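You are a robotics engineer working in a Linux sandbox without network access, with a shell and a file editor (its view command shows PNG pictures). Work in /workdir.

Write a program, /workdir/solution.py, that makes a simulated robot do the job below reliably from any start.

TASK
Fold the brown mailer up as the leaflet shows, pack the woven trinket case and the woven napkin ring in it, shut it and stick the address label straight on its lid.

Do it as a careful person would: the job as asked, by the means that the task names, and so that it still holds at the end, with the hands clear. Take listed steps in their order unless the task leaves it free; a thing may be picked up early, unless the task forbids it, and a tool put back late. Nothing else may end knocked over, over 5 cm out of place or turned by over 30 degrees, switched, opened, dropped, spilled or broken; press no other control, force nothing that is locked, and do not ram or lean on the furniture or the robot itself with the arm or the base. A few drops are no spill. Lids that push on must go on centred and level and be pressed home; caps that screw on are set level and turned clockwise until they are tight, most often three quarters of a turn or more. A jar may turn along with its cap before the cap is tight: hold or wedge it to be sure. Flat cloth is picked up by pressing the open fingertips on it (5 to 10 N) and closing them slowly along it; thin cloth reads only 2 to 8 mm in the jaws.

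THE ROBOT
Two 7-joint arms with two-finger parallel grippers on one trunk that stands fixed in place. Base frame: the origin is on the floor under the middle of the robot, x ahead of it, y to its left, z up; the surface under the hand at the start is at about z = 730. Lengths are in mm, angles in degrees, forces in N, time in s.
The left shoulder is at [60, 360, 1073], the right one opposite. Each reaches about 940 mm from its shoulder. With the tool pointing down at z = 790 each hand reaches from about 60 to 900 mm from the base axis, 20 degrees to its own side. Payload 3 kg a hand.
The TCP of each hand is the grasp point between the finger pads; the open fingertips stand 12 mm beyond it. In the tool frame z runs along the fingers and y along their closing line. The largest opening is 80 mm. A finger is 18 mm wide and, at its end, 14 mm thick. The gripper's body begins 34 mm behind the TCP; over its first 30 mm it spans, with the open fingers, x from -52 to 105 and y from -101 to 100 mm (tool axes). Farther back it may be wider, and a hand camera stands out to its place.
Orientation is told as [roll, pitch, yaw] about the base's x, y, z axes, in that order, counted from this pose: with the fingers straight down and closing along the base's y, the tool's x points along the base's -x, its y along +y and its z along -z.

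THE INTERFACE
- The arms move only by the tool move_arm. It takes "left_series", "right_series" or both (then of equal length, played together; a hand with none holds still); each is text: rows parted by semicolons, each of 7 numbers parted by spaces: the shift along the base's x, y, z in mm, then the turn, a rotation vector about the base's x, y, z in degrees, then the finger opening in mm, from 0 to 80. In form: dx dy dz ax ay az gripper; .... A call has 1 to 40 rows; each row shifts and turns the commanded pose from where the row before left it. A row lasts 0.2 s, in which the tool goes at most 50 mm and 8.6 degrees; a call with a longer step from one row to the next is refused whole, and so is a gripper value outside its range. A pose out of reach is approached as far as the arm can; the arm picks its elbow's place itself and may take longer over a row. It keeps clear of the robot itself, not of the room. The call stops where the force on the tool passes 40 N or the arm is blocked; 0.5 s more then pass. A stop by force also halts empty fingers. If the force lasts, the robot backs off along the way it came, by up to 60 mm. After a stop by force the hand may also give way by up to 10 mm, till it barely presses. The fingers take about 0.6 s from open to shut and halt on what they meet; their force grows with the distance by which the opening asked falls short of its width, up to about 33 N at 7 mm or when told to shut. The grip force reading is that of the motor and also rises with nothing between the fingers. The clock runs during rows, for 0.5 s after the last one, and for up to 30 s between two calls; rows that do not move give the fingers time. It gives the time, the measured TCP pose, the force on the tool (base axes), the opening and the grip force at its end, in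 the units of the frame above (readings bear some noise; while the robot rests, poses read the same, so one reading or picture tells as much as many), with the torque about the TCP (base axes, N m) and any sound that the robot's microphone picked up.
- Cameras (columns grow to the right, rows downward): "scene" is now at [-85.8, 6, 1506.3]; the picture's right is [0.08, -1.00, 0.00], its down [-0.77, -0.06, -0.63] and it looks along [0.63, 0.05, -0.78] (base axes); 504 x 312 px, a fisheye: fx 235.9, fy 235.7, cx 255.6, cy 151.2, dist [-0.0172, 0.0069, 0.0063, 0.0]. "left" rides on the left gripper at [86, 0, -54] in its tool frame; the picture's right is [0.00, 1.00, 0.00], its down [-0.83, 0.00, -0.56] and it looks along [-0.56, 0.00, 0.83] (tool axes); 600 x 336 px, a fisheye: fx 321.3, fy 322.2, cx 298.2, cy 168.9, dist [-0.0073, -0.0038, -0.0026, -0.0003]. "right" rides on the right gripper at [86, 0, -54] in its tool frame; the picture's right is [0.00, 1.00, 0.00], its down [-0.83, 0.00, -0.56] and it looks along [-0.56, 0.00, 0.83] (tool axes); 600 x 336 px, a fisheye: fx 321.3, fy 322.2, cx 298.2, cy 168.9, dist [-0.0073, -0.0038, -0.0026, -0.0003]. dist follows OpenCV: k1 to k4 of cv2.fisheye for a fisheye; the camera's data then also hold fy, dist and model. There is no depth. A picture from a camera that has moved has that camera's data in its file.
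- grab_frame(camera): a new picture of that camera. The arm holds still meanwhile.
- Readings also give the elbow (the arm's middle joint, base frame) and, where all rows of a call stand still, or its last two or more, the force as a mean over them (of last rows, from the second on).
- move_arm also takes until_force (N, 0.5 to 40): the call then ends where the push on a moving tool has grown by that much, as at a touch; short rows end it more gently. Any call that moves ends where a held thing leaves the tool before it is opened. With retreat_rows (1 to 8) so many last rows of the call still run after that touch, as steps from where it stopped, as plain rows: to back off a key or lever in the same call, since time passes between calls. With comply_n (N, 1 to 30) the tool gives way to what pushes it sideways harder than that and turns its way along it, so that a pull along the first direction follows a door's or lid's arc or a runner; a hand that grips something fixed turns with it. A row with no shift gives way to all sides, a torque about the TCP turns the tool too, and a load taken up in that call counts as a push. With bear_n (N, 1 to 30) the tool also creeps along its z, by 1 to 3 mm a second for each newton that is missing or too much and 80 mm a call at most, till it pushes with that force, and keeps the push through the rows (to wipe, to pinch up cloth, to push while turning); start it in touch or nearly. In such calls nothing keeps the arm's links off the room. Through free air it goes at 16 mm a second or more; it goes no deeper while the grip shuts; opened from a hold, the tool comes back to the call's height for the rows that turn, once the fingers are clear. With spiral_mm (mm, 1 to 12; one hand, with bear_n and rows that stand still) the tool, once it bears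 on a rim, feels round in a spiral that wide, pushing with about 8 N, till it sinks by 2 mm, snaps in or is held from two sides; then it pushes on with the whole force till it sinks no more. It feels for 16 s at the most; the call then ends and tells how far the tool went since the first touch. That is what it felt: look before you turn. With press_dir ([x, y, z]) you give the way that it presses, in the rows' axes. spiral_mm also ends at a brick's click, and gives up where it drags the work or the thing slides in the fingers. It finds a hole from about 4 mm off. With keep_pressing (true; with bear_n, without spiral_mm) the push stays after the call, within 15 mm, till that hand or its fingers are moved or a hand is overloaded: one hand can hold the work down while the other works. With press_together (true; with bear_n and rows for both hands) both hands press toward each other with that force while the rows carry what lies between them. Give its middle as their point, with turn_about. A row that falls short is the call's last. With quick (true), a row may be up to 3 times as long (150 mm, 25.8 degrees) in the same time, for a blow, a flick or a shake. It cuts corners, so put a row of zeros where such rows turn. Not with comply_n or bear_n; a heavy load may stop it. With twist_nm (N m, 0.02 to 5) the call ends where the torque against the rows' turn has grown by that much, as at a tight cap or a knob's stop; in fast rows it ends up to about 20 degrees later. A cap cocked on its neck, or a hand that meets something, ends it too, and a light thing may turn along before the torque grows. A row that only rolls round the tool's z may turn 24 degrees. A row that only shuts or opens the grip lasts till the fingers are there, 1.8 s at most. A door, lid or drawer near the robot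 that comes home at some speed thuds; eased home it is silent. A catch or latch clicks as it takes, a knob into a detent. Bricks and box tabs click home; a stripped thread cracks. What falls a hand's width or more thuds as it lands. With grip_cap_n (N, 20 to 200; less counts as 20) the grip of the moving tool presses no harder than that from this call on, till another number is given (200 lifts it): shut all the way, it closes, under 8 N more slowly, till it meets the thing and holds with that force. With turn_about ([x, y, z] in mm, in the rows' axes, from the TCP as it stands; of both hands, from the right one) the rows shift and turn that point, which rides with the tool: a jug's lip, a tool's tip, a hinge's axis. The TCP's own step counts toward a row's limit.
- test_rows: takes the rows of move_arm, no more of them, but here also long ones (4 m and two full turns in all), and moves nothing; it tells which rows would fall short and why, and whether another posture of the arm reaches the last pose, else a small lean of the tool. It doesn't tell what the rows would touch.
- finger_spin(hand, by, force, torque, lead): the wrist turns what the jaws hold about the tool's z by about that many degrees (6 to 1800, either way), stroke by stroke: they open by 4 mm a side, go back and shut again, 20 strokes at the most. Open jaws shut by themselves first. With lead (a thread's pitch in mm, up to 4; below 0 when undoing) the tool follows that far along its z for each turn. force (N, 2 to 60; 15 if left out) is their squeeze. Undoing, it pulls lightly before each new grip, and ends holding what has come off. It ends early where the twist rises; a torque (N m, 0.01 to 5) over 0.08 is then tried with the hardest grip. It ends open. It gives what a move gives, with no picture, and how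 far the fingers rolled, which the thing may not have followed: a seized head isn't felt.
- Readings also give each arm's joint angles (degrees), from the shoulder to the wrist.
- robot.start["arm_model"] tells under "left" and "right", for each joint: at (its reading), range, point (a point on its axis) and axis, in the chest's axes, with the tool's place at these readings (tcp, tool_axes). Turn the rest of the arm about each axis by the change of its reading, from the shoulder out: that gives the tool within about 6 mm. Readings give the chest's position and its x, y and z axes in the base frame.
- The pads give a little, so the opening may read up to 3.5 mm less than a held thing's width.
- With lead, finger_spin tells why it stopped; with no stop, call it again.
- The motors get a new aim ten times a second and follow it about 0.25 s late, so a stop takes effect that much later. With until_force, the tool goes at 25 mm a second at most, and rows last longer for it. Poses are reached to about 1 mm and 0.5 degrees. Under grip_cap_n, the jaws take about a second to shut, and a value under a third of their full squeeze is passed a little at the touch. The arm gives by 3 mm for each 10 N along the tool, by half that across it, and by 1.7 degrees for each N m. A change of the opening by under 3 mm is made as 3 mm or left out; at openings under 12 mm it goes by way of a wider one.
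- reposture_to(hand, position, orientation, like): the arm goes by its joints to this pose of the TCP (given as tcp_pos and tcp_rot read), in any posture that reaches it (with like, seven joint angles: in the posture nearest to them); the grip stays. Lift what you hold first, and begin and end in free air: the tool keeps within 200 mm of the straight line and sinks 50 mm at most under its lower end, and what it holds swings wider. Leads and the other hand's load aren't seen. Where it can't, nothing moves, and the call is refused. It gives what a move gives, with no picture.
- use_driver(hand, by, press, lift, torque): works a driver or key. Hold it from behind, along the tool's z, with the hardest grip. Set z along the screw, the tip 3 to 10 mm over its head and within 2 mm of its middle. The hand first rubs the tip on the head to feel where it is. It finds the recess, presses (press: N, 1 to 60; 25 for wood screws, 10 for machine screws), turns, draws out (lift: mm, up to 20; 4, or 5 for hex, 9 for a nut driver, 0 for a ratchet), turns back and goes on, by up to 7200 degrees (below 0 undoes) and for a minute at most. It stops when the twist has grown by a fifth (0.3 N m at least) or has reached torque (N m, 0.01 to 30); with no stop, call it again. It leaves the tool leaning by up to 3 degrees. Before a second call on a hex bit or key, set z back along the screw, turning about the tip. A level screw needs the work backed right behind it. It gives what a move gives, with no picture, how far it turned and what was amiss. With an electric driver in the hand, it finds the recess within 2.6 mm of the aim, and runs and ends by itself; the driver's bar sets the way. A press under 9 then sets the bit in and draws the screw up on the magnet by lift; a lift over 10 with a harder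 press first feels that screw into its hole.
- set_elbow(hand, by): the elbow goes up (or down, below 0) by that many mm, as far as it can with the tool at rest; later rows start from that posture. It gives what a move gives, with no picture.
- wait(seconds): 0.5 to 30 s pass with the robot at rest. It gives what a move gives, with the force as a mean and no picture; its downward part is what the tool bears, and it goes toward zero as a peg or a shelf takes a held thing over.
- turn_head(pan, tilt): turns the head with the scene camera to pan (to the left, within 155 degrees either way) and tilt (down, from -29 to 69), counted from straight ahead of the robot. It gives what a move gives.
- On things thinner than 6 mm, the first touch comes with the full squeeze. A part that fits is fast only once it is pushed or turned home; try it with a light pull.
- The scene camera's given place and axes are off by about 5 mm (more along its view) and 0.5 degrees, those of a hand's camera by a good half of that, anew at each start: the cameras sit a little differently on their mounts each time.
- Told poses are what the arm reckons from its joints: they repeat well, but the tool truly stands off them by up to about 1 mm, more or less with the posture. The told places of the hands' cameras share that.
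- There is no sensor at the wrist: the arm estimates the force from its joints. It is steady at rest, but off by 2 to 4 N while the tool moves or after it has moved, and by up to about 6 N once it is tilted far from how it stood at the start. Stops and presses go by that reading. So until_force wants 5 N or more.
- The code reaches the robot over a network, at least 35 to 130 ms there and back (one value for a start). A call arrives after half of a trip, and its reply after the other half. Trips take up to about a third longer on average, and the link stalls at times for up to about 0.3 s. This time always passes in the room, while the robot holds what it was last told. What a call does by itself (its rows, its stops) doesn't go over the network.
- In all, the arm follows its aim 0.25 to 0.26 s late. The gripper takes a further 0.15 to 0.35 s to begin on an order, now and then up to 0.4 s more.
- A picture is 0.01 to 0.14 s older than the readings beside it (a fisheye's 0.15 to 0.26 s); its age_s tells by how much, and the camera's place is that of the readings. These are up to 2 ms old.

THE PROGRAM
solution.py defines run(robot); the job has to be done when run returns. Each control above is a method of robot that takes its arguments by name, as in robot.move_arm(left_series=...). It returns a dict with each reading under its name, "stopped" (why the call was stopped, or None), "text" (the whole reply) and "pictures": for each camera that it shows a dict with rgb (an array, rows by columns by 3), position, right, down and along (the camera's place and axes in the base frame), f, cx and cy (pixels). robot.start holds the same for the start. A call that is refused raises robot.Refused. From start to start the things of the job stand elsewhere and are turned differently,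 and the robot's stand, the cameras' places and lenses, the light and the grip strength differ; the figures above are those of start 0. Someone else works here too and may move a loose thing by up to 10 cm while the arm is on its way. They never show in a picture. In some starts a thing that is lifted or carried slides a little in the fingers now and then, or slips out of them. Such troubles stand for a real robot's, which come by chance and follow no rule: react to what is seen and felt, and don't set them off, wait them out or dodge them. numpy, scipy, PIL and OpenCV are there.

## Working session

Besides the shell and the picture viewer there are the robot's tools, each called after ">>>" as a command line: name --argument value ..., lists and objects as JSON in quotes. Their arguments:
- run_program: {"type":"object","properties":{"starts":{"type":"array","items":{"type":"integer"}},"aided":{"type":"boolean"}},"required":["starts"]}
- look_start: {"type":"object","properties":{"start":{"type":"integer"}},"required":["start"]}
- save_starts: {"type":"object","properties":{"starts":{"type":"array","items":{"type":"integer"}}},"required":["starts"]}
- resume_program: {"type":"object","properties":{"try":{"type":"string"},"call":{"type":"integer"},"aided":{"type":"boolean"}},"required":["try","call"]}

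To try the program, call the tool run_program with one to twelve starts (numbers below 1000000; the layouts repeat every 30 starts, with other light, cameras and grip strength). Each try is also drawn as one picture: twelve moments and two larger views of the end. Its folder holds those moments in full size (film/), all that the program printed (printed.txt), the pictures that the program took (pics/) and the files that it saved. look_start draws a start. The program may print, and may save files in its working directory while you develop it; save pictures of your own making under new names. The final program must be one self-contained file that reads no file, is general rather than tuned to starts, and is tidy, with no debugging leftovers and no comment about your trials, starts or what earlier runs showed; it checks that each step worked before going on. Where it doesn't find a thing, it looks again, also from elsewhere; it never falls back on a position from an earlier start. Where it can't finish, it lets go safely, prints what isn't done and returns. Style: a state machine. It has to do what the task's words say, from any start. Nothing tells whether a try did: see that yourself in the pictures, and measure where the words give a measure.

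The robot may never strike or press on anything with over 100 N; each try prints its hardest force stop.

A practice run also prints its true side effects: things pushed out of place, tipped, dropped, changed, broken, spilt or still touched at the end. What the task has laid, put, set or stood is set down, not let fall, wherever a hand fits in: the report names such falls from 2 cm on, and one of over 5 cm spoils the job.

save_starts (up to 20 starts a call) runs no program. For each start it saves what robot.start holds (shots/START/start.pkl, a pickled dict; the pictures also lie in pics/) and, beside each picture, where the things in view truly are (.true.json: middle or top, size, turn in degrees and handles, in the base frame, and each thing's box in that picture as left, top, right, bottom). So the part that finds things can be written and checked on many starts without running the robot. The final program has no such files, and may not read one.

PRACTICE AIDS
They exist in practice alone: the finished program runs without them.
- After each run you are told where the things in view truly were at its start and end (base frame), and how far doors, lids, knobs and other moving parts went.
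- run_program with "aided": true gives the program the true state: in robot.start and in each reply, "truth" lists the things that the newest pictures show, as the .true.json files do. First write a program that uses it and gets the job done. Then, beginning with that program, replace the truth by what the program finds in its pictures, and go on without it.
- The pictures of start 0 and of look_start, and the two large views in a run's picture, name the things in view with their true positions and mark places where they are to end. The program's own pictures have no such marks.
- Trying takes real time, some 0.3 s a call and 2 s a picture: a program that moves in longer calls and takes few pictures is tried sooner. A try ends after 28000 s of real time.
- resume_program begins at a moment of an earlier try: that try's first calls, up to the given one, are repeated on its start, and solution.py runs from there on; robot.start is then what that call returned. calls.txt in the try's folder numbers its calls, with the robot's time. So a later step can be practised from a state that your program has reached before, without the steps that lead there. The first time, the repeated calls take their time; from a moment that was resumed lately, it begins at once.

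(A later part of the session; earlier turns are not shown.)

```bash
cd /workdir; cat dev/sC.py dev/sD.py; cat fin/probe2.py; cat dev/L
```

```text
def side_hand(s,cam,lean=0,to=0):
    return hand(cam,lean,to) if s>0 else hand(180-cam,lean,180-to)
def fing(M,d,g,z=12.3,y=7):
    """point of the finger that lies toward d"""
    return V(0,np.sign(M[:,1]@np.asarray(d,float))*(g/2+y),z)
def frontear(b,h,s,snap,top=120):
    m=V(s,1,1); M=side_hand(s,0,20,0); c=fing(M,Vv,80)
    P=lambda a,r=32,w=26:at(m*V(90+r*cos(a),-51.5+r*sin(a),w),M,c)
    b.go(h,at(m*V(150,-85,110),M,c,80),at(m*V(124,-82,26),M,c)); snap('fe0')
    b.go(h,*[P(a) for a in range(-40,41,20)],*[P(a) for a in np.linspace(60,top,4)],P(127),P(134),step=10); b.S('fe132')
    b.wait(5)
    b.go(h,*[P(a) for a in(100,80,60)],at(m*V(135,-25,30),M,c),step=15); b.S('out'); snap('out')
def backear(b,h,s,snap,back=77,g=36):
    m=V(s,1,1); y=np.sign(side_hand(s,0)[1,1])
    def P(a,rad=33,w=27):
        M=side_hand(s,np.interp(a,[0,50,100],[0,-28,-45]),36,np.interp(a,[25,100],[0,-20]))
        return at(m*(V(90,51.5+w/math.tan(math.radians(back)),w)+V(cos(a),-sin(a),0)*rad),M,V(0,y*(g/2+7),12.3),g)
    p=P(-30,42); d=m*V(45,0,10)
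    b.go(h,(p[0]+d,p[1],g)); snap('be')
    b.go(h,p,P(-15,36),*[P(e) for e in range(0,101,15)],P(100),step=10); b.S('be100'); snap('be100')
    M=side_hand(s,-80,12,-50); Q=lambda u,v,w=27:at(m*V(u,v,w),M,g=0)
    b.go(h,P(70),P(40),(P(40)[0]+m*V(45,0,10),),Q(165,20,32)); b.S('turn'); snap('turn')
    b.go(h,Q(140,20),Q(105,18),step=12); b.S('q0'); snap('q0')
    for q in((88,22),(80,28),(75,34),(73,39)):
        b.go(h,Q(*q),step=6); b.S('q'); snap('q')
    b.wait(5); b.S('held')
    b.go(h,Q(85,24),Q(105,18),Q(150,18),step=20); b.S('out'); snap('out')
def takeover(b,h,s,snap,v0,u=70):
    o=L if h==R else R; M=side_hand(s,0,10,0); P=lambda u,w,g=None:(V(s*u,v0,w),M,g)
    b.go(h,P(130,120,40),P(u+10,95)); b.go(h,P(u,39),step=20); b.go(h,(None,None,0)); b.by(h,(0,0,-2.5)); b.S('pinch %.1f'%b.last[h+'_finger_gap'])
    b.go(o,(None,None,40)); b.by(o,(-s*12,0,70)); b.S('free')
def palmhold(b,h,s,snap,v0,u=83):
    o=L if h==R else R; M=rot(U,-4)@side_hand(s,0,4,0)
    P=lambda v,w,g=None,u=u:(V(s*u,v0+v,w),M,g)
    b.go(h,P(0,120,46,150),P(16,100),P(16,40)); b.S('above'); snap('above')
    b.go(h,P(16,29),P(8,28.5),P(0,27.5),step=3); b.S('drag')
    b.go(h,P(0,37,41),P(13,37),P(13,28),step=4); b.S('press')
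    b.go(h,P(7,26.7),P(0,24.5),step=3); b.S('drag')
    b.go(h,(None,None,0)); b.S('pinch %.1f'%b.last[h+'_finger_gap']); snap('pinch')
    b.go(o,(None,None,40)); b.by(o,(-s*12,0,70)); b.S('free')
def sidewall(b,h,s,snap,v0=-10):
    m=V(s,1,1)
    M=side_hand(s,-90); f=lambda g:fing(M,-s*U,g,y=0)
    b.go(h,at(m*V(235,v0,110),M,f(50),50),at(m*V(230,v0,50),M,f(50)),at(m*V(205,v0,50),M,f(50))); b.S('turned'); snap('turned')
    P=lambda u,w,g=50:at(m*V(u,v0,w),M,f(g),g)
    b.go(h,P(180,55),P(160,70),P(138,86),P(115,95),step=10); b.S('vert'); snap('vert')
    b.go(h,P(95,98),P(75,92),step=8); b.S('r1'); snap('r1')
    b.go(h,P(60,80,70),P(52,64,70),step=8); b.S('r2'); snap('r2')
    b.go(h,P(49,50,70),P(50,35,66),step=5); b.S('r3'); snap('r3')
    b.go(h,P(56,26,56),P(66,22,38),step=5); b.S('r4'); snap('r4')
    b.go(h,P(76,20,22),step=5); b.S('r5'); snap('r5')

def liftflap(b,h,s,snap):
    o=L if h==R else R; m=V(s,1,1); M=side_hand(s,0,25,0); c=V(-9,0,12.3)
    p,N=b.cmd(o),b.ori(o); piv=m*V(-93.3,0,0); v1=-15
    tilt=lambda a:(piv+rot(Vv,-s*a)@(p-piv),rot(Vv,-s*a)@N)
    b.go(h,at(m*V(250,v1,90),M,c,0))
    b.mv(**{o:[tilt(a) for a in(1.5,3,4.5,6,7.5,9)],h:[at(m*V(230,v1,12),M,c)]},step=15); b.S('lift'); snap('lift')
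    b.go(h,at(m*V(203,v1,12),M,c),step=8); b.S('under')
    b.go(o,*[tilt(a) for a in(7.5,6,4.5,3,1.5,0)]); b.S('down'); snap('down')
    b.go(h,*[at(m*V(93.3+r*cos(a),v1,1.4+r*sin(a)),M,c) for a,r in((10,104),(20,100),(35,97),(50,95),(65,95),(78,95),(86,95))],step=10); b.S('up'); snap('up')
    b.go(h,at(m*V(170,v1,105),M,c),at(m*V(220,v1,120),M,c))
HF=V(0,-51.5,1.4)
def hold(s,u=70,w=37,roll=4,lean=10,g=None):
    return (HF+rot(U,roll)@V(s*u,0,w-1.4),rot(U,roll)@side_hand(s,0,lean,0),g)
def takeover(b,h,s,snap,u=70):
    o=L if h==R else R
    b.go(h,hold(s,130,120,g=40),hold(s,u+10,95)); b.go(h,hold(s,u,39),step=20); b.go(h,(None,None,0)); b.by(h,(0,0,-2.5)); b.S('pinch %.1f'%b.last[h+'_finger_gap'])
    b.go(o,(None,None,40)); b.by(o,(-s*12,0,70)); b.S('free')
def pushback(b,h,s,snap):
    def P(phi,r,g=None,u=50):
        T=rot(U,(phi-90)*0.6); return at(HB+V(s*u,r*cos(phi),r*sin(phi)),T@side_hand(s,0),g=g)
    b.go(h,P(80,200,70,190),P(72,235,70,150),P(70,235)); b.go(h,P(70,174),step=25); b.S('astride'); snap('astride')
    b.go(h,*[P(a,174) for a in(80,90,98,104)]); b.S('pushed'); snap('pushed')
    b.go(h,P(85,174),P(82,235),P(82,235,u=150)); b.S('left')
def clickside(b,h,s,snap):
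    M=side_hand(s,-90)
    def P(w,g,u=89.9,v=-10): return at((s*u,v,w),M,g=g)
    n='R' if s>0 else 'L'
    def S(t):
        a=[b.ang(k) for k in(n+'outer',n+'top',n+'inner','back','front')]
        tab=93.3+57*cos(a[0])+6.8*cos(a[0]+a[1])+58.1*cos(sum(a[:3])); z=1.4+57*sin(a[0])+6.8*sin(a[0]+a[1])+58.1*sin(sum(a[:3]))
        print(b.n,t,'gap %.1f %.1f'%(b.last[h+'_finger_gap'],b.last[h+'_grasp_force']),b.pos(h),b.force(h),a,'tab %.1f %.1f'%(tab,z))
        return 'click' in b.last['text']
    b.go(h,*[P(19,0)]*4); S('shut')
    for k in range(4):
        b.go(h,*[P(w,0) for w in(15,11,8,6,6)])
        if S('press'): break
        b.go(h,*[P(6,13)]*6)
        if S('ease'): break
    b.go(h,*[P(6,13)]*4); S('more')
    b.go(h,*[P(19,30)]*4); S('open')
    b.by(h,(0,0,70)); b.S('up')
def clickside(b,h,s,snap,gaps=(9.5,10,9),pre=False):
    M=side_hand(s,-90)
    def P(w,g,u=89.9,v=-10): return at((s*u,v,w),M,g=g)
    n='R' if s>0 else 'L'
    def S(t):
        a=[b.ang(k) for k in(n+'outer',n+'top',n+'inner','back','front')]
        tab=93.3+57*cos(a[0])+6.8*cos(a[0]+a[1])+58.1*cos(sum(a[:3])); z=1.4+57*sin(a[0])+6.8*sin(a[0]+a[1])+58.1*sin(sum(a[:3]))
        print(b.n,t,'gap %.1f %.1f'%(b.last[h+'_finger_gap'],b.last[h+'_grasp_force']),b.pos(h),b.force(h),a,'tab %.1f %.1f'%(tab,z))
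        return 'click' in b.last['text']
    if pre:
        b.go(h,*[P(19,32,86)]*3,P(16,32,86)); S('open')
        b.go(h,*[(None,)]*15,bear_n=28); S('prefold')
        b.go(h,P(20,32,86),P(20,22,87),P(20,22,87)); S('22')
    done=False
    for g in gaps:
        b.go(h,*[P(19,g)]*5,P(16,g)); S('g%.1f'%g)
        for k in range(3):
            b.go(h,*[(None,)]*8,bear_n=28)
            done=S('press')
            if done: break
        if done: break
        b.go(h,P(20,g),P(20,18),P(20,18),P(20,18))
    b.go(h,*[(None,)]*5,bear_n=25); S('more')
    b.go(h,P(19,g),*[P(19,30)]*3); S('open')
    b.by(h,(0,0,70)); b.S('up')
    if not done: raise Abort()
def wingpose(s,g,u=58,z=95,v=None,vh=53,lam=58):
    M=rot(W,3*s)@side_hand(s,0,lam,0)
    return at((s*u,(vh+2 if v is None else v)-max(g,6)/2,z),M,g=g)
def wingin(b,h,s,snap,vh=53.5,lam=58,g=40,zp=95):
    m=V(s,1,1); M=rot(W,3*s)@side_hand(s,0,lam,0); c=fing(M,-Vv,g)
    P=lambda a,r=34:at(m*V(82+r*cos(a),vh-r*sin(a),np.interp(a,[30,100],[106,zp+5])),M,c,g)
    p=P(-32,40)
    wps=[(p[0]+m*V(70,0,60),side_hand(s,0,30,0),g),(p[0]+m*V(50,0,10),M,g),p]
    b.go(h,*wps); b.S('behind'); snap('behind')
    b.go(h,*[P(a) for a in(-15,0,15,30,45,60,75,90,105,118)],step=10); b.S('118'); snap('118')
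    b.go(h,*[wingpose(s,0)]*5); b.S('pinch %.1f'%b.last[h+'_finger_gap']); snap('pinch')
def wingout(b,h,s,snap):
    Q=lambda *a,**k:wingpose(s,*a,**k)
    b.go(h,Q(15,v=58),Q(25,v=62),Q(32,v=62),Q(32,62,v=60),Q(32,75,99,v=60),Q(32,110,105,v=60),Q(32,150,135,v=60),step=15); b.S('out'); snap('out')
def tucksweep(b,h,s,snap,vh=53.5,zh=158,u=10,g=44):
    M0=side_hand(s,0); H=V(s*u,vh,zh); y=np.sign(M0[1,1])*-1
    T=lambda a,r,c:at(H+rot(U,a)@V(0,1.4,r),M0,V(0,y*(g/2+c),12.3),g)
    p=T(-25,44,14)
    wps=[(p[0]+V(s*120,0,20),M0,g),(p[0]+V(0,0,10),),p]
    b.go(h,*wps); b.S('behind'); snap('behind')
    b.go(h,*[T(a,42,14) for a in(-10,0,10,20,30,45,60,75,90)],step=8); b.S('90'); snap('90')
    b.go(h,T(105,30,0),T(120,33,0),T(135,36,0),T(145,37,0),step=8); b.S('145'); snap('145')
    b.go(h,*[at((s*u,vh-5,126),M0,g=0)]*5); b.S('pinch %.1f'%b.last[h+'_finger_gap']); snap('pinch')
def palmon(b,h,s,snap,vh=53.5,u=10):
    M0=side_hand(s,0); E=lambda v,z,g:at((s*u,v-g/2,z),M0,g=g)
    b.go(h,E(62,126,30),E(70,126,50),E(76,126,70),*[E(vh+25,126,80)]*3,E(vh+25,117,80),step=8)
    b.go(h,E(vh+25,113,80),E(vh+25,110,80),step=3); b.S('palm')
def shutlid(b,h,s,snap,vh=53.5,u=10):
    M0=side_hand(s,0); E=lambda v,z,g:at((s*u,v-g/2,z),M0,g=g); z0=b.cmd(h)[2]-12.3
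    palm=lambda t:E(vh+25-99.7*sin(t),z0-99.7*(1-cos(t)),80)
    tip=lambda t,g,d=2,r=48:E(vh-r*sin(t)+1.4*cos(t),58.4+r*cos(t)+1.4*sin(t)-d,g)
    def S(t): b.S(t+' g%.0f'%b.last[h+'_finger_gap'],hs=[h]); snap(t)
    b.go(h,*[palm(t) for t in range(0,16,3)]); S('15')
    b.go(h,*[palm(t) for t in range(18,31,3)]); S('30')
    b.go(h,*[tip(t,g) for t,g in((33,76),(36,72),(39,68),(42,64),(45,60))]); S('45')
    b.go(h,*[tip(t,g) for t,g in((47,56),(49,52),(51,48),(53,45),(55,45),(55,45))]); S('55')
    b.go(h,*[tip(t,g) for t,g in((58,45),(61,48),(64,48),(67,51),(70,51),(73,51))]); S('73')
    b.go(h,*[tip(73,g) for g in(58,65,72,80,80,80)]); S('wide')
    b.go(h,*[tip(t,80,3) for t in(76,79,82,85,88,90)]); S('90')
    b.go(h,tip(90,80,5),tip(90,80,7)); S('press')
    b.wait(3); S('wait')
    b.by(h,(0,0,12),step=3); S('eased')
    b.by(h,(0,0,70),step=10); S('up')
def edgepose(s,t,d=0,vh=53.5,u=20,g=None):
    r=101.2-d
    return at((s*u,vh-r*sin(t),58.4+r*cos(t)),side_hand(s,0),g=g)
def tipson(b,h,s,snap,vh=53.5,u=10):
    M0=side_hand(s,0); E=lambda v,z,g:at((s*u,v-g/2,z),M0,g=g)
    b.go(h,E(62,126,30),E(68,126,50),E(70,126,70),*[E(70,126,78)]*2,E(70,175,78),step=25)
    b.go(h,*[edgepose(s,0,-12,g=0)]*4,edgepose(s,0,0),edgepose(s,0,3),step=8); b.S('on edge')
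def guide(s,v,z=72,u=48,yaw=-30,lam=42):
    M=side_hand(s,yaw,lam,yaw); return at((s*u,v,z),M,V(0,np.sign(M[1,1])*14,12.3),0)
def shutlid(b,h,s,snap):
    o=L if h==R else R
    def S(t): b.S(t); snap(t)
    P=lambda t,d=3:edgepose(s,t,d)
    b.go(o,guide(-s,-110,130,130),guide(-s,-85,76))
    b.go(h,*[P(t) for t in range(0,31,3)]); S('30')
    b.go(h,*[P(t) for t in range(33,55,3)]); S('54')
    b.go(o,guide(-s,-65),guide(-s,-42),step=5); S('guided')
    b.go(h,*[P(t,2) for t in range(56,69,2)]); S('68')
    b.go(o,guide(-s,-80,76),guide(-s,-110,110,130)); S('away')
    b.go(h,*[P(t,1) for t in range(70,91,2)]); S('90')
    b.by(h,(0,0,-4),step=2); S('press')
    b.wait(4); S('wait')
    b.by(h,(0,0,12),step=3); S('eased')
    b.by(h,(0,0,70),step=10); S('up')
def tuckpinch(b,h,s,snap,vh=53.5,zh=158,u=10,g=44):
    M0=side_hand(s,0); H=V(s*u,vh,zh); y=np.sign(M0[1,1])*-1
    T=lambda a,r,c:at(H+rot(U,a)@V(0,1.4,r),M0,V(0,y*(g/2+c),12.3),g)
    b.go(h,T(105,30,0),T(120,33,0),T(135,36,0),T(145,37,0),step=8); b.S('145'); snap('145')
    b.go(h,*[at((s*u,vh-2,125),M0,g=0)]*5); b.S('pinch %.1f'%b.last[h+'_finger_gap']); snap('pinch')
    b.wait(3)
def shutlid(b,h,s,snap,vh=53.5,u=10,r=64.5,rho=24):
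    M0=side_hand(s,0); y=np.sign(M0[1,1]); H=V(s*u,vh,58.4)
    def G(t,p,g,d=0): return at(H+rot(U,t)@V(0,1.4,r)-V(0,0,d),rot(U,p)@M0,V(0,y*max(g,7)/2,12.3),g)
    def lead(w): return [(a[0],a[1],c[2]) for a,c in zip(w,w[1:]+w[-1:])]
    def S(t): b.S(t+' g%.0f'%b.last[h+'_finger_gap'],hs=[h]); snap(t)
    b.go(h,*[G(t,t,0) for t in range(0,rho+1,3)]); S('24'); b.J()
    b.go(h,*lead([G(t,rho,g) for t,g in((25,0),(26,13),(27,16),(29,19),(31,22),(33,25),(36,28),(39,31),(42,34),(45,34))])); S('45')
    b.go(h,*[G(t,rho,34) for t in range(47,58,2)]); S('57')
    b.go(h,*[G(t,rho,34) for t in range(59,70,2)]); S('69')
    b.go(h,*lead([G(69+i*0.7,p,g) for i,(p,g) in enumerate(((24,34),(21,38),(18,42),(15,46),(12,50),(9,54),(6,58),(3,62),(0,62)))])); S('75')
    b.go(h,*[G(t,0,62,1) for t in range(76,91,2)]); S('90')
    b.by(h,(0,0,-4),step=2); S('press')
    b.wait(4); S('wait')
    b.by(h,(0,0,12),step=3); S('eased')
    b.by(h,(0,0,70),step=10); S('up')
def claw(s,e,g,vh=53.5,u=10,gg=None): return at((s*u,vh+1.4-max(g,7)/2,158-e),side_hand(s,0),g=g if gg is None else gg)
def tuckease(b,h,s,snap):
    b.go(h,*[claw(s,e,g,gg=gg) for e,g,gg in((32,16,25),(28,20,32),(23,26,38),(18,32,44),(13,38,44),(7,44,44),(7,44,44))]); b.S('eased %.1f'%b.last[h+'_finger_gap']); snap('eased')
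def tuckpinch(b,h,s,snap):
    b.go(h,*[claw(s,e,g,gg=gg) for e,g,gg in((7,44,40),(8,42,37),(10,40,34),(13,37,31),(16,34,31),(18,31,31))]); b.S('18'); snap('18')
    b.go(h,*[claw(s,e,g,gg=gg) for e,g,gg in((18,31,27),(20,29,24),(22,27,21),(24,24,18),(27,21,18),(29,18,18))]); b.S('29'); snap('29')
    b.go(h,*[claw(s,e,g,gg=0) for e,g in((30,16),(31,12),(32,8),(33,7),(33,7))]); b.S('pinch %.1f'%b.last[h+'_finger_gap']); snap('pinch')
    b.wait(3)
def lidpose(s,t,p,g,d=0,gg=None,vh=53.5,u=10,r=68.7):
    M0=side_hand(s,0)
    return at(V(s*u,vh,58.4-d)+rot(U,t)@V(0,1.4,r),rot(U,p)@M0,V(0,np.sign(M0[1,1])*max(g,7)/2,12.3),g if gg is None else gg)
def lead(w): return [(a[0],a[1],c[2]) for a,c in zip(w,w[1:]+w[-1:])]
def tuckease(b,h,s,snap):
    b.go(h,*lead([lidpose(s,0,p,g) for p,g in((0,16),(-5,20),(-10,24),(-15,28),(-20,31),(-25,34),(-30,37),(-35,40),(-40,40),(-44,40),(-44,40))])); b.S('eased %.1f'%b.last[h+'_finger_gap']); b.J(); snap('eased')
def shutlid(b,h,s,snap,dl=38,g=31):
    G=lambda *a,**k:lidpose(s,*a,**k)
    def S(t): b.S(t+' g%.1f/%.0f'%(b.last[h+'_finger_gap'],b.last[h+'_grasp_force']),hs=[h]); snap(t)
    b.go(h,*lead([G(0,-44,40),G(0,-42,37),G(0,-40,34),G(0,-dl,g),G(0,-dl,g),G(0,-dl,g)])); S('grip')
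    b.go(h,*[G(t,t-dl,g) for t in range(0,31,3)]); S('30')
    b.go(h,*[G(t,t-dl,g) for t in range(33,55,3)]); S('54')
    b.go(h,*[G(t,t-dl,g) for t in range(56,67,2)]); S('66'); b.J()
    b.go(h,*lead([G(66+i*0.8,p,gg) for i,(p,gg) in enumerate(((28,g),(25,35),(22,38),(18,42),(14,46),(10,50),(6,54),(3,58),(0,62),(0,62)))])); S('75')
    b.go(h,*[G(t,0,62,1) for t in range(76,91,2)]); S('90')
    b.by(h,(0,0,-4),step=2); S('press')
    b.wait(4); S('wait')
    b.by(h,(0,0,12),step=3); S('eased')
    b.by(h,(0,0,70),step=10); S('up')
def tuckwedge(b,h,s,snap,vh=53.5,zh=158,u=10):
    M0=side_hand(s,0); H=V(s*u,vh,zh); y=np.sign(M0[1,1])*-1
    F=lambda a,d,p,g:at(H+rot(U,a)@V(0,1.4,d),rot(U,p)@M0,V(0,y*g/2,12.3),g)
    b.go(h,*lead([F(*x) for x in((90,28,0,44),(93,28,-7,44),(96,28,-14,44),(99,28,-21,44),(102,27,-28,41),(105,27,-35,38),(107,27,-40,38))]),*[lidpose(s,0,-41,37)]*2); b.S('wedge %.1f'%b.last[h+'_finger_gap']); snap('wedge')
def wingback(b,h,s,snap,vh=53.5):
    M=side_hand(s,-45,45,-45); c=fing(M,-Vv,50,y=0)
    P=lambda u,d,z=108:at((s*u,vh-d,z),M,c,50)
    b.go(h,P(125,75,130),P(85,72)); b.go(h,P(62,66),P(57,50),P(58,40),step=12); b.S('hook'); b.J(); snap('hook')
    b.go(h,P(72,40),step=4); b.S('pulled'); snap('pulled')
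    b.go(h,P(70,52),P(80,70,115),P(160,80,150),step=20); b.S('off')
def shutlid(b,h,s,snap,dl=39,g=33):
    G=lambda *a,**k:lidpose(s,*a,**k)
    def S(t): b.S(t+' g%.1f/%.0f'%(b.last[h+'_finger_gap'],b.last[h+'_grasp_force']),hs=[h]); snap(t)
    b.go(h,*lead([G(0,-41,37),G(2,-38,35),*[G(t,t-dl,g) for t in range(4,31,3)]])); S('30')
    b.go(h,*[G(t,t-dl,g) for t in range(33,55,3)]); S('54')
    b.go(h,*[G(t,t-dl,g) for t in range(56,69,2)]); S('68'); b.J()
    b.go(h,*lead([G(68+i*0.8,p,gg) for i,(p,gg) in enumerate(((29,g),(25,36),(22,39),(18,42),(14,46),(10,50),(6,54),(3,58),(0,62),(0,62)))])); S('75')
    b.go(h,*[G(t,0,62,1) for t in range(76,91,2)]); S('90')
    b.by(h,(0,0,-5),step=2); S('press')
    b.wait(6); S('wait')
    b.by(h,(0,0,12),step=3); S('eased')
    b.by(h,(0,0,70),step=10); S('up')
import builtins
_log=open('log.txt','w')
def print(*a): builtins.print(*a,file=_log); _log.flush()
def run(robot):
    arms=Arms(robot); arms.rest(-1,1)
    def J(t): print(t,*[(np.round(arms.reading(s,'joint angles')).astype(int).tolist(),np.round(arms.reading(s,'elbow')).astype(int).tolist()) for s in(-1,1)],'t%.0f'%arms.readings['clock'])
    def test(s,p):
        r=arms._rows(s,Leg(p,3000,45))
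        t=arms.call('test_rows',**{HAND[s]+'_series':as_text(arms.aim[s],r)})['text']
        if 'fall short' not in t: return None
        m=re.search(r'\(row (\d+): (.*?); short by ([\d.]+)',t); return '%s:%s:%s'%(m.group(1),m.group(2).replace('the arm would meet the ','')[:9],m.group(3))
    def thin(legs,k=1):
        p=[q for l in legs for q in l.poses if q.at is not None]; return p[::k]
    sk={'backear':thin(fold_back_ear()),'frontear':thin(fold_front_ear()),'straighten':thin(straighten_back_wall()),
        'flap':[wedge_pose(250,90),wedge_pose(230,12)]+thin(raise_flap())+thin(roll_flap_over())+[clamp_pose(14,9)],
        'take':thin(take_front_wall(39,40)),'wing':thin(fold_wing())+thin(leave_wing())}
    def alltests(s): return [(n,r) for n,p in sk.items() if (n,s)!=('straighten',1) and (r:=test(s,[sided(s,q) for q in p]))]
    def hp(lean): r=rot(U,4); return Pose(FRONT_HINGE+r@(70,0,40),r@upright(0,lean),0)
    for x,y in((425,165),(490,-60),(490,60),(490,230)):
      for s in(1,-1):
        arms.frame=Frame(x,y,SQUARE); print('==',x,y,'worker',s)
        try:
          for t in HAND: arms.call('reposture_to',hand=HAND[t],like=arms.rest_joints[t].tolist(),position=arms.reading(t,'tcp_pos').tolist(),orientation=arms.reading(t,'tcp_rot').tolist()); arms.resync(t)
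          arms.travel({s:sided(s,ASIDE),-s:sided(-s,hp(10))}); J('start'); print('    ',alltests(s))
          arms.go(-s,sided(-s,hp(18))); print('  lean18',alltests(s)); arms.go(-s,sided(-s,hp(10)))
          p=arms.point(-s); r=arms.call('set_elbow',hand=HAND[-s],by=-30); J('holder-30'); print('    ',alltests(s),arms.point(-s)-p)
          r=arms.call('set_elbow',hand=HAND[s],by=-30); J('worker-30'); print('    ',alltests(s))
          r=arms.call('set_elbow',hand=HAND[-s],by=-40); J('holder-70'); print('    ',alltests(s))
        except Trouble as e: print('trouble',e)
        arms.rest_joints,keep={},arms.rest_joints; arms.rest(-1,1); arms.rest_joints=keep; J('rest')
#!/bin/bash
cd /workdir; date +%T; for r in $(ls runs | tail -${2:-1}); do d=runs/$r; echo "== $r"; cat $d/log.txt | sed -E "s/ (L|R)(back|front)Ear=(8[5-9]|90)//g; s/ (L|R)(inner|outer|top)=(8[5-9]|9[0-4])//g" | cut -c1-${1:-200}; tail -5 $d/printed.txt; done
```

View /workdir/start0/pics/000_scene.png

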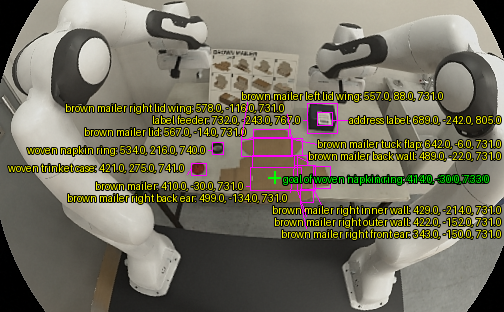

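```bash
cd /workdir; cat dev/sE.py; for k in 44 45 46 47 48 49 50 51 52 53; do echo "#### e$k"; cat dev/e$k.py | cut -c1-260; done | head -230
```

```text
def LS(b,t,cam=None):
    if cam: b.pic(cam)
    m=b.T.get('address label',{}); b.S(t); print('    label',m.get('centre'),m.get('yaw'),m.get('tilt'),m.get('size'),m.get('foot_top_z'),'address label' in b.fresh,'gap',b.last['right_finger_gap'],b.extra)
def picklabel(b,h,s,lam=48):
    M=rot(U,lam)@side_hand(s,0); P=lambda v,z,g=None:at((0,v,z),M,g=g)
    w=[P(-90,150,40),P(-50,95),P(-32,80),P(-22,77)]
    print(b.test(**{h:w}))
    b.go(h,*w[:2]); b.J(); b.go(h,*w[2:],step=10); LS(b,'astride',h)
    b.go(h,P(-22,77,0)); LS(b,'pinch',h)
    b.go(h,P(-22,82),P(-20,92),P(-14,108),step=4); LS(b,'peel',h)
    b.go(h,P(-5,125),P(0,160),step=8); LS(b,'up',h)
def laylabel(b,h,s,u=25,lam=48,free=60,vfar=43.7,zl=58):
    o=L if h==R else R
    M=rot(U,lam)@side_hand(s,0); P=lambda v,z,g=None:at((u,v,z),M,g=g)
    N=hand(90,22,90); Q=lambda v,z,g=None:at((u,v,z),N,low(N),g=g)
    ch=lambda hh,c:vfar-math.sqrt(c*c-hh*hh)
    b.mv(**{h:[P(ch(40,free),zl+60)],o:[at((-s*120,110,170),N,g=16)]})
    b.go(h,P(ch(42,free),zl+44),step=8); LS(b,'near',o)
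    b.go(h,P(ch(40,free),zl+40),P(ch(33,free-.2),zl+33),P(ch(26,free-.5),zl+26),step=4); LS(b,'touch',o)
    b.go(h,P(ch(19,free-1),zl+19),P(ch(13,free-1.6),zl+13),step=4); LS(b,'flat',o)
    w=[Q(90,zl+30),Q(42,zl+10)]
    print(b.test(**{o:w+[Q(40,zl)]}))
    b.go(o,*w); LS(b,'above',o)
    b.go(o,Q(40,zl+2),step=4); b.bear(o,8,5); LS(b,'pressed',o)
    v0=ch(13,free-1.6); y=rot(U,lam)@Vv
    b.go(h,*[(P(v0,zl+13)[0]+y*g/2,M,12) for g in(2,6,10,12,12)]); LS(b,'open',o)
    p=b.cmd(h)
    b.go(h,(p+V(0,-6,1),),(p+V(0,-12,2),),step=2); LS(b,'back12',o)
    b.go(h,(p+V(0,-30,4),),step=3); LS(b,'back30',o)
    b.go(h,(p+V(0,-50,30),),(p+V(s*150,-50,80),),step=30); LS(b,'away',o)
    b.by(o,(0,5,30)); LS(b,'off',o)
#### e44
def main(b):
    b.frame(491.5,-37,-89); no=lambda t:0
    b.g[R]=0; b.g[L]=44
    b.by(L,(0,0,-4))
    wingout(b,R,1,no)
    b.go(R,at((220,20,170),side_hand(1,0,15,0)))
    tuckpinch(b,L,-1,no)
    shutlid(b,L,-1,no)
    b.by(L,(-150,0,30))
    b.wait(5)
    b.pic('scene'); b.S('end')
#### e45
def main(b):
    b.frame(491.5,-37,-89); no=lambda t:0
    b.g[R]=0; b.g[L]=0
    b.wait(3)
    tuckease(b,L,-1,no)
    wingout(b,R,1,no)
    b.go(R,at((220,20,170),side_hand(1,0,15,0)))
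    tuckpinch(b,L,-1,no)
    shutlid(b,L,-1,no)
    b.by(L,(-150,0,30))
    b.wait(5)
    b.pic('scene'); b.S('end')
#### e46
def main(b):
    b.frame(491.5,-37,-89); no=lambda t:0
    b.g[R]=0; b.g[L]=0
    b.wait(3)
    tuckease(b,L,-1,no)
    wingout(b,R,1,no)
    b.go(R,at((220,20,170),side_hand(1,0,15,0)))
    shutlid(b,L,-1,no)
    b.by(L,(-150,0,30))
    b.wait(5)
    b.pic('scene'); b.S('end')
#### e47
def main(b):
    b.frame(491.5,-37,-89); no=lambda t:0
    def S(t): b.S(t,hs=[L]); print('    ',b.extra)
    for n in(8,14,20,28):
        b.go(L,*[(None,)]*10,bear_n=n); S('bear %d'%n)
    b.wait(5); S('wait')
    b.by(L,(0,0,15),step=3); S('eased')
    b.by(L,(0,0,70),step=10); S('up')
    b.by(L,(-100,0,0)); b.pic('left'); b.pic('scene'); S('end')
#### e48
def main(b):
    b.frame(491.5,-37,-89); no=lambda t:0
    b.g[R]=0; b.g[L]=44
    tuckwedge(b,L,-1,no)
    wingout(b,R,1,no)
    wingback(b,R,1,no)
    b.go(R,at((220,20,170),side_hand(1,0,15,0)))
    shutlid(b,L,-1,no)
    b.by(L,(-150,0,30))
    b.wait(15)
    b.pic('scene'); b.S('end')
#### e49
def main(b):
    b.frame(689,-242,-92)
    b.go(L,(V(-600,-150,280),hand(90)))
    for p,M in (((0,-150,200),hand(-90)),((0,-20,130),hand(-90)),((-20,-80,95),hand(-90,25,-90)),((60,-20,110),hand(-20,25,-20))):
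        b.go(R,(V(*p),M,80)); b.pic('right')
    b.go(R,(V(50,-100,250),hand(-90))); b.pic('scene')
    print(b.T['address label'],b.T['label feeder'])
#### e50
def main(b):
    b.frame(689,-242,-92)
    b.go(L,(V(-330,-150,260),hand(180)))
    b.go(R,(V(0,-150,250),side_hand(1,0),40))
    picklabel(b,R,1)
    b.frame(491,-33,-88)
    M=rot(U,48)@side_hand(1,0)
    b.go(R,at((25,-22,150),M)); b.J()
    b.go(L,(V(-90,10,150),side_hand(-1,0,50,0),80)); LS(b,'over',L); b.pic(R)
#### e51
def main(b):
    b.frame(491,-33,-88); b.g[R]=0
    laylabel(b,R,1)
    b.go(L,at((25,10,170),hand(90))); LS(b,'look',L)
#### e52
def cagepose(pose,corner,cam,slack,z):
    x,y,yaw=pose; T=rot(W,yaw); M=hand(cam); N=T.T@M
    half=9*np.abs(N[:,0])+14*np.abs(N[:,1])
    p=V(x,y,z)+T@(V(*corner,0)*(V(137.5,53,0)+half+slack))
    return at(p,M,g=0)
def main(b):
    b.frame(0,0,0); b.strict=False
    B=lambda:V(*b.T['brown mailer']['centre'][:2],b.T['brown mailer']['yaw'])
    def look(t):
        b.pic('scene'); print(t,B(),'z',[round(b.pos(h)[2]-12.3,1) for h in(L,R)],[b.force(h) for h in(L,R)],b.last['clock'],{short(n):t['now'] for n,t in b.T.items() if abs(t.get('now',0))>1})
    def stroke(goal,clear,step):
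        p0=B(); goal=V(*goal); goal[2]=p0[2]+(goal[2]-p0[2]+180)%360-180
        mid=(p0[2]+goal[2])/2
        cl=max([(a,c) for a in(1,-1) for c in(1,-1)],key=lambda c:(rot(W,mid)@V(c[0]*150,c[1]*67,0))[1])
        cs={L:cl,R:(-cl[0],-cl[1])}; cam={L:90,R:-90}
        b.mv(*[[cagepose(p0,cs[h],cam[h],12,100),cagepose(p0,cs[h],cam[h],12,8)] for h in(L,R)]); b.J()
        z={}
        for h in(L,R):
            b.go(h,cagepose(p0,cs[h],cam[h],12,-4),until_force=6); z[h]=b.pos(h)[2]-12.3; print(h,'touch',z[h],b.force(h)); z[h]=max(z[h],0)*0+clear
        b.mv(*[[cagepose(p0,cs[h],cam[h],s,z[h]) for s in(12,12,9,6,3,2)] for h in(L,R)]); look('in')
        n=int(max(np.linalg.norm(goal[:2]-p0[:2]),abs(goal[2]-p0[2])*2.9)/step/2)+1
        for a,c in((0,.5),(.5,1)):
            b.mv(*[[cagepose(p0+(goal-p0)*t,cs[h],cam[h],2,z[h]) for t in np.linspace(a,c,n+1)[1:]] for h in(L,R)]); look('want %s'%(p0+(goal-p0)*c))
        b.mv(*[[cagepose(goal,cs[h],cam[h],10,4),cagepose(goal,cs[h],cam[h],10,100)] for h in(L,R)]); look('out')
    p=B()
    if p[0]>600:
        stroke((570,10,0),0.8,10); stroke((480,-10,-90),0.8,15); stroke((450,10,-100),0.2,10)
    else:
        stroke((440,0,-90),0.8,10); stroke((480,-20,-80),1.3,10); stroke((430,0,-90),0,10)
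#### e53
LAB=[(4, 387, -434, -101), (23, 435, -253, -105), (8, 450, -346, -80), (14, 461, -329, -73), (10, 467, -346, -70), (3, 477, -337, -108), (22, 494, -205, -109), (21, 499, -373, -90), (28, 503, -355, -90), (29, 506, -271, -108), (26, 521, -448, -103), (11, 522, 
def main(b):
    b.frame(0,0,-90)
    b.mv([(V(-300,450,250),hand(180))],[(V(300,500,250),hand(0))]); b.J()
    for x in(295,310,330,360,400,480,550):
        for y in(-70,0,70,140):
            b.frame(x,y,-90); res=[]
            for roll in(18,10):
                u=-68
                G=lambda lean:hand(180,lean,180); Mr=lambda rho,lean=10:rot(U,rho)@G(lean)
                MH=hand(72,26,50); ph=V(40,101,2.8)
                def push(phi,r):
                    lean=np.interp(phi,[20,75],[-8,8]); return at(HB+V(u,0,0)+dirn(phi)*r,Mr(roll,lean),V(0,-40,12.3)+G(lean).T@W*14)
                grip=lambda phi,rho,r=130:at(HB+V(u,0,0)+dirn(phi)*103+dirn(90-rho)*(r-103),Mr(rho))
                wl=[at((u,-120,120),Mr(roll,-8),g=80),push(0,170),push(0,158),push(20,158),push(40,158),push(60,158),push(75,158),grip(90,0)]
                wr=[at(ph+V(100,0,150),hand(0),g=0),at(ph,MH,low(MH))]
                res.append(b.test(wl,wr))
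                if res[-1]=='ok': break
            print(x,y,res)
    b.frame(0,0,-90); b.mv([(V(-400,450,250),hand(180))]); 
    for n,x,y,yaw in LAB[:18]:
        b.frame(x,y,yaw); res=[]
        for lam in(48,40):
          for cam in(0,):
            M=rot(U,lam)@hand(cam); P=lambda v,z,g=None:at((0,v,z),M,g=g)
            w=[P(-50,150,40),P(-55,95),P(-26,77),P(-5,125)]
            pth=b.path(R,w,3000,60); p,N=b.p[R],b.R[R]; r=[]
            for q,K,g in pth: r.append(' '.join('%.3f'%x for x in [*(q-p),*Rot.from_matrix(K@N.T).as_rotvec(degrees=True),g])); p,N=q,K
            res.append(b.r.test_rows(right_series='; '.join(r))['text'].replace('right hand would fall short: ','').replace(' (1 is at the shoulder)','')[:200])
        print(n,x,y,yaw,res)
```

```bash
cd /workdir; ls runs | tr '\n' ' '; grep -l "grip_cap" dev/e*.py; grep -l -i "cage\|nook" dev/e*.py; nproc; free -g
```

```text
003_start0 004_start0 005_start0 006_start0 007_start0 008_start0 009_start0 010_start0 011_start0 012_start6 013_start6 014_start5 014_start6 014_start9 015_start0 016_start0 016_start6 017_start6 018_start0 018_start6 019_start0 020_start6 020_start7 021_start0 022_start1 022_start6 022_start9 023_start1 023_start6 024_start0 025_start6 026_start6 027_start0 028_start0 029_start0 030_start0 031_start0 032_start0 033_start0 034_start0 035_start0 036_start0 037_start0 038_start0 039_start0 040_start0 041_start0 042_start0 043_start0 044_start0 045_start0 046_start0 047_start0 048_start0 049_start0 050_start0 051_start0 052_start0 053_start0 054_start0 055_start0 056_start0 057_start0 058_start1 058_start6 059_start4 060_start4 061_start4 dev/e13.py
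dev/e15.py
dev/e52.py
2
               total        used        free      shared  buff/cache   available
Mem:               3           0           3           0           0           3
Swap:              0           0           0
```

```bash
cd /workdir; for k in 27 28 29 30 31 32 33 34 35 36 37 38 39 40; do echo "#### e$k"; cat dev/e$k.py | cut -c1-240; done | head -260
```

```text
#### e27
def main(b):
    b.frame(491,-41,-90); no=lambda t:0
    b.g[L]=0; MR=side_hand(1,-90)
    def P(w,g,v=5,u=89.9,M=MR): return at((u,v,w),M,g=g)
    def S(t): b.S(t+' gap %.1f'%b.last['right_finger_gap'],(R,)); 
    b.go(R,P(22,16,-10),(None,),(None,),P(22,16,-2),P(9,16,-2),step=3); S('press')
    for k in range(3):
        b.go(R,*([P(9,6,-2)]*3+[P(9,22,-2)]*3)*3,*[P(9,12,-2)]*3); S('jaws')
    for k in range(2):
        b.go(R,*([P(9,12,-2,86)]*2+[P(9,12,-2,94)]*2)*5,*[P(9,12,-2)]*2); S('u')
    for k in range(2):
        b.go(R,*([P(20,12,-2)]*2+[P(8,12,-2)]*2)*5); S('w')
    for k in range(2):
        b.go(R,*([P(9,12,-8)]*2+[P(9,12,2)]*2)*5,*[P(9,12,-2)]*2); S('v')
    b.go(R,*[P(6,0,-2)]*4); S('shut')
    b.pic('right')
    b.go(R,*[P(20,30,-2)]*4); S('open')
#### e28
def main(b):
    b.frame(491.5,-39,-90); no=lambda t:0
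    b.g[L]=0; v0=b.pos(L)[1]+0.5
    M=rot(U,-4)@hand(0,8,0)
    def P(v,w,g=None,u=78): return (V(u,v0+v,w),M,g)
    b.go(R,P(0,120,64,150),P(24,100),P(24,45)); b.pic('scene'); b.S('above'); b.J()
    b.go(R,P(24,20),until_force=6); b.S('touch'); print(b.last['right_torque'])
    w=b.pos(R)[2]
    b.go(R,P(24,w-3)); b.S('press')
    for v,d in((18,3.3),(12,4),(6,5.3),(0,7)):
        b.go(R,P(v,w-d),step=3); b.S('drag')
    b.go(R,(None,None,0)); b.S('pinch'); print(b.last['right_finger_gap'],b.last['right_torque'])
    b.pic('right')
    b.go(L,(None,None,50)); b.by(L,(-30,0,80)); b.go(L,at((-230,0,120),hand(180,10,180))); b.pic('scene'); b.S('Loff')
    b.wait(10); b.S('wait')
    p,M=b.cmd(R),b.ori(R); piv=V(93.3,0,0)
    for a in(4,8,12,6,0):
        T=rot(Vv,a); b.go(R,(piv+T@(p-piv),T@M),ang=1.5); b.pic('scene'); b.S('tilt %d'%a); print([(short(n),t['centre']) for n,t in b.T.items() if 'left inner' in n])
    b.go(L,at((-150,0,150),hand(180,10,180))); b.pic('left')
#### e29
def main(b):
    b.frame(491.5,-39,-90); no=lambda t:0
    b.g[L]=0; v0=-52.5; b.by(L,(0,0,-1.5))
    backear(b,R,1,no); b.J()
    frontear(b,R,1,no)
    takeover(b,R,1,no,v0); b.J(); b.pic('right')
    b.go(L,at((-200,-20,130),side_hand(-1,0,20,0))); b.pic('scene'); b.S('')
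    backear(b,L,-1,no); b.J()
    frontear(b,L,-1,no); b.J()
    palmhold(b,L,-1,no,v0); b.J(); b.pic('left')
    liftflap(b,R,1,no)
    sidewall(b,R,1,no)
    M=side_hand(1,-90)
    for w,g in((16,10),(13,10),(10,10),(10,0)):
        b.go(R,at((89.9,-10,w),M,g=g),(None,),(None,),step=2); b.S('press %d %.1f'%(w,b.last['right_finger_gap']))
    b.pic('right')
    b.go(R,at((89.9,-10,18),M,g=30),(None,),(None,)); b.S('open')
    b.by(R,(0,0,70)); b.S('up'); b.pic('right'); b.pic('left')
#### e30
def main(b):
    b.frame(491.5,-39,-90); no=lambda t:0
    b.g[R]=0; v0=-52.5; b.by(R,(0,0,-2))
    palmhold(b,L,-1,no,v0); b.J(); b.pic('left')
    liftflap(b,R,1,no)
    sidewall(b,R,1,no)
    M=side_hand(1,-90)
    for w,g in((16,10),(13,10),(10,10),(10,0)):
        b.go(R,at((89.9,-10,w),M,g=g),(None,),(None,),step=2); b.S('press %d %.1f'%(w,b.last['right_finger_gap']))
    b.pic('right')
    b.go(R,at((89.9,-10,18),M,g=30),(None,),(None,)); b.S('open')
    b.by(R,(0,0,70)); b.S('up'); b.pic('right'); b.pic('left')
#### e31
def main(b):
    b.frame(491.3,-39,-90); no=lambda t:0
    b.g[L]=0; MR=side_hand(1,-90)
    def P(w,g,u=89.9,v=-10): return at((u,v,w),MR,g=g)
    def S(t):
        a=[b.ang(n) for n in('Router','Rtop','Rinner','back')]
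        tab=93.3+57*cos(a[0])+6.8*cos(a[0]+a[1])+57.6*cos(sum(a[:3])); z=1.4+57*sin(a[0])+6.8*sin(a[0]+a[1])+57.6*sin(sum(a[:3]))
        print(b.n,t,'gap %.1f'%b.last['right_finger_gap'],b.pos(R),b.force(R),a,'tab %.1f %.1f'%(tab,z))
    b.go(R,*[P(19,30,85)]*4); S('open')
    b.go(R,P(16,30,85),P(13,30,85),P(11,30,85)); S('press')
    for g in(27,24,21,18,15,12):
        b.go(R,*[P(11,g,85+(27-g)*0.25)]*3); S('g%d'%g)
    b.go(R,*[P(11,0)]*4); S('shut')
    b.go(R,*[P(7,0)]*2); S('shut+')
    b.go(R,*[P(7,13)]*3); S('13')
    b.go(R,*[P(5,13)]*3); S('13+')
    b.go(R,*[P(7,17)]*3); S('17')
    b.go(R,*[P(7,25)]*3); S('25')
    b.go(R,*[P(19,25)]*3); S('up')
#### e32
def main(b):
    b.frame(491.3,-39,-90); no=lambda t:0
    b.g[L]=0; MR=side_hand(1,-90)
    def P(w,g,u=89.9,v=-10): return at((u,v,w),MR,g=g)
    def S(t):
        a=[b.ang(n) for n in('Router','Rtop','Rinner','back')]
        tab=93.3+57*cos(a[0])+6.8*cos(a[0]+a[1])+57.6*cos(sum(a[:3])); z=1.4+57*sin(a[0])+6.8*sin(a[0]+a[1])+57.6*sin(sum(a[:3]))
        print(b.n,t,'gap %.1f'%b.last['right_finger_gap'],b.pos(R),b.force(R),a,'tab %.1f %.1f'%(tab,z))
    b.go(R,*[P(19,0)]*6); S('shut')
    for w in(15,12,9,6,4): b.go(R,*[P(w,0)]*2); S('w%d'%w)
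    for g in(9,10,11,12):
        b.go(R,*[P(20,16)]*4); b.go(R,*[P(20,g)]*6); S('g%d'%g)
        b.go(R,*[P(w,g) for w in(16,13,10,7,7)]); S('   pressed')
#### e33
def main(b):
    b.frame(491.3,-39,-90); no=lambda t:0
    b.g[L]=0; MR=side_hand(1,-90)
    def P(w,g,u=89.9,v=-10): return at((u,v,w),MR,g=g)
    b.go(R,*[P(19,0,v=-25)]*2,*[P(19,0,v=-25)]*6) if 0 else b.go(R,*[P(19,0)]*6)
    b.go(L,(None,None,40)); b.by(L,(-10,0,70)); b.S('free')
    M=hand(180,25,180)
    b.go(L,at((-45,-55,75),hand(190,20,190),g=80)); b.pic('left'); b.S('look')
    b.go(L,at((-30,-55,75),hand(200,38,200),g=80)); b.pic('left'); b.S('look'); b.J()
    b.go(R,*[P(19,22)]*4); b.pic('left'); b.S('look')
    b.go(R,*[P(19,40)]*4); b.pic('left'); b.S('look')
#### e34
def main(b):
    b.frame(491.3,-39,-90); no=lambda t:0
    b.g[L]=0; MR=side_hand(1,-90)
    def P(w,g,u=89.9,v=-10): return at((u,v,w),MR,g=g)
    def S(t):
        a=[b.ang(n) for n in('Router','Rtop','Rinner','back','front','RbackEar','RfrontEar')]
        tab=93.3+57*cos(a[0])+6.8*cos(a[0]+a[1])+58.1*cos(sum(a[:3])); z=1.4+57*sin(a[0])+6.8*sin(a[0]+a[1])+58.1*sin(sum(a[:3]))
        print(b.n,t,'gap %.1f %.1f'%(b.last['right_finger_gap'],b.last['right_grasp_force']),b.pos(R),b.force(R),a,'tab %.1f %.1f'%(tab,z))
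    b.go(R,*[P(20,0)]*6); S('shut')
    b.go(R,*[P(20,16)]*4); b.go(R,*[P(20,10)]*6); S('g10')
    b.go(R,*[P(w,10) for w in(17,15,15)]); S('light')
    for k in range(4):
        b.by(L,(0,-1.5,0)); S('L back')
        b.go(R,*[P(w,10) for w in(12,9,6,4,4)]); S('   pressed')
        b.go(R,*[P(15,10)]*2); S('light')
    b.go(L,(None,None,40)); b.by(L,(-10,0,70)); S('free')
    b.go(R,*[P(w,10) for w in(12,9,6,4,4)]); S('   pressed')
    for du in(1,2,-1,-2,0):
        b.go(R,*[P(4,10,89.9+du)]*2); S('  du %d'%du)
    b.go(R,*[P(4,0)]*4); S('shut')
    b.go(R,*[P(4,14)]*4); S('14')
    b.go(R,*[P(4,0)]*4); S('shut')
    b.go(R,*[P(19,25)]*4); S('up')
#### e35
def main(b):
    b.frame(491.3,-39,-90); no=lambda t:0
    b.g[R]=0
    b.go(R,hold(1,w=36.5)); b.S('roll')
    frontear(b,L,-1,no)
    pushback(b,L,-1,no); b.J()
    liftflap(b,L,-1,no)
    sidewall(b,L,-1,no); b.J()
    clickside(b,L,-1,no)
    b.by(L,(-80,0,20))
    takeover(b,L,-1,no)
    liftflap(b,R,1,no)
    sidewall(b,R,1,no); b.J()
    clickside(b,R,1,no)
    b.by(R,(80,0,20)); b.pic('scene'); b.S('end')
#### e36
def main(b):
    b.frame(491.8,-38.5,-90); no=lambda t:0
    b.g[R]=0; b.g[L]=22
    clickside(b,L,-1,no)
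    b.by(L,(-80,0,20))
    takeover(b,L,-1,no)
    liftflap(b,R,1,no)
    sidewall(b,R,1,no); b.J()
    clickside(b,R,1,no,pre=True)
    b.by(R,(80,0,20)); b.pic('scene'); b.S('end')
#### e37
def main(b):
    b.frame(491.5,-37,-90); no=lambda t:0
    b.g[L]=0; b.g[R]=38; h=R; s=1
    M=side_hand(s,-90)
    def P(w,g,u=89.9,v=-10): return at((s*u,v,w),M,g=g)
    n='R'
    def S(t):
        a=[b.ang(k) for k in(n+'outer',n+'top',n+'inner','back','front')]
        tab=93.3+57*cos(a[0])+6.8*cos(a[0]+a[1])+58.1*cos(sum(a[:3])); z=1.4+57*sin(a[0])+6.8*sin(a[0]+a[1])+58.1*sin(sum(a[:3]))
        print(b.n,t,'gap %.1f %.1f'%(b.last[h+'_finger_gap'],b.last[h+'_grasp_force']),b.pos(h),b.force(h),a,'tab %.1f %.1f'%(tab,z),b.T['brown mailer']['centre'])
        return 'click' in b.last['text']
    MODE=0
    if MODE==0:
        b.go(R,*[P(19,0,86)]*5); S('shut')
        for k in range(3):
            g=b.last['right_finger_gap']
            b.go(R,*[P(19+i*0.5,0,94.7-g/2+1) for i in range(6)]); S('up')
    else:
        b.go(R,*[P(18,24,86)]*3); S('24')
        b.go(R,*[P(18,20,88)]*3); S('20')
        for u in(91,94,97,100,103,100,96,92,88): 
            b.go(R,*[P(18,20,u)]*2); S('u%d'%u)
    b.go(R,*[P(19,18)]*3); S('18')
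    b.go(R,*[P(19,9.5)]*5); S('9.5')
    for k in range(3):
        b.go(h,*[(None,)]*8,bear_n=28)
        if S('press'): break
    b.go(h,P(19,9.5),*[P(19,30)]*3); S('open')
    b.by(h,(0,0,70)); b.S('up')
#### e38
def main(b):
    b.frame(491,-37,-89.5); no=lambda t:0
    b.g[L]=0
    b.by(L,(0,0,-1.5))
    b.by(R,(110,0,40))
    wing(b,R,1,no)
    takeover(b,R,1,no)
    b.by(L,(-100,0,30))
    wing(b,L,-1,no)
    b.pic('scene'); b.S('end')
#### e39
def main(b):
    b.frame(490,-37,-89); no=lambda t:0
    b.g[R]=0
    b.go(R,(None,None,40)); b.by(R,(0,-15,40)); b.by(R,(60,-20,60)); b.by(R,(130,0,40)); b.S('free')
    b.by(L,(0,0,70))
    tuck(b,L,-1,lambda t:b.pic('scene') if t in('turned','upright') else 0)
    b.pic('scene'); b.S('end')
#### e40
def main(b):
    b.frame(491.5,-37,-89); no=lambda t:0
    b.g[L]=0
    takeover(b,R,1,no,u=40)
    b.by(R,(0,0,-1.5))
    b.by(L,(-100,0,30))
    wing(b,L,-1,no,back=False)
    tuckturn(b,L,-1,no)
    tuckclaw(b,L,-1,no)
    shutlid(b,L,-1,no)
    b.pic('scene'); b.S('end')
```

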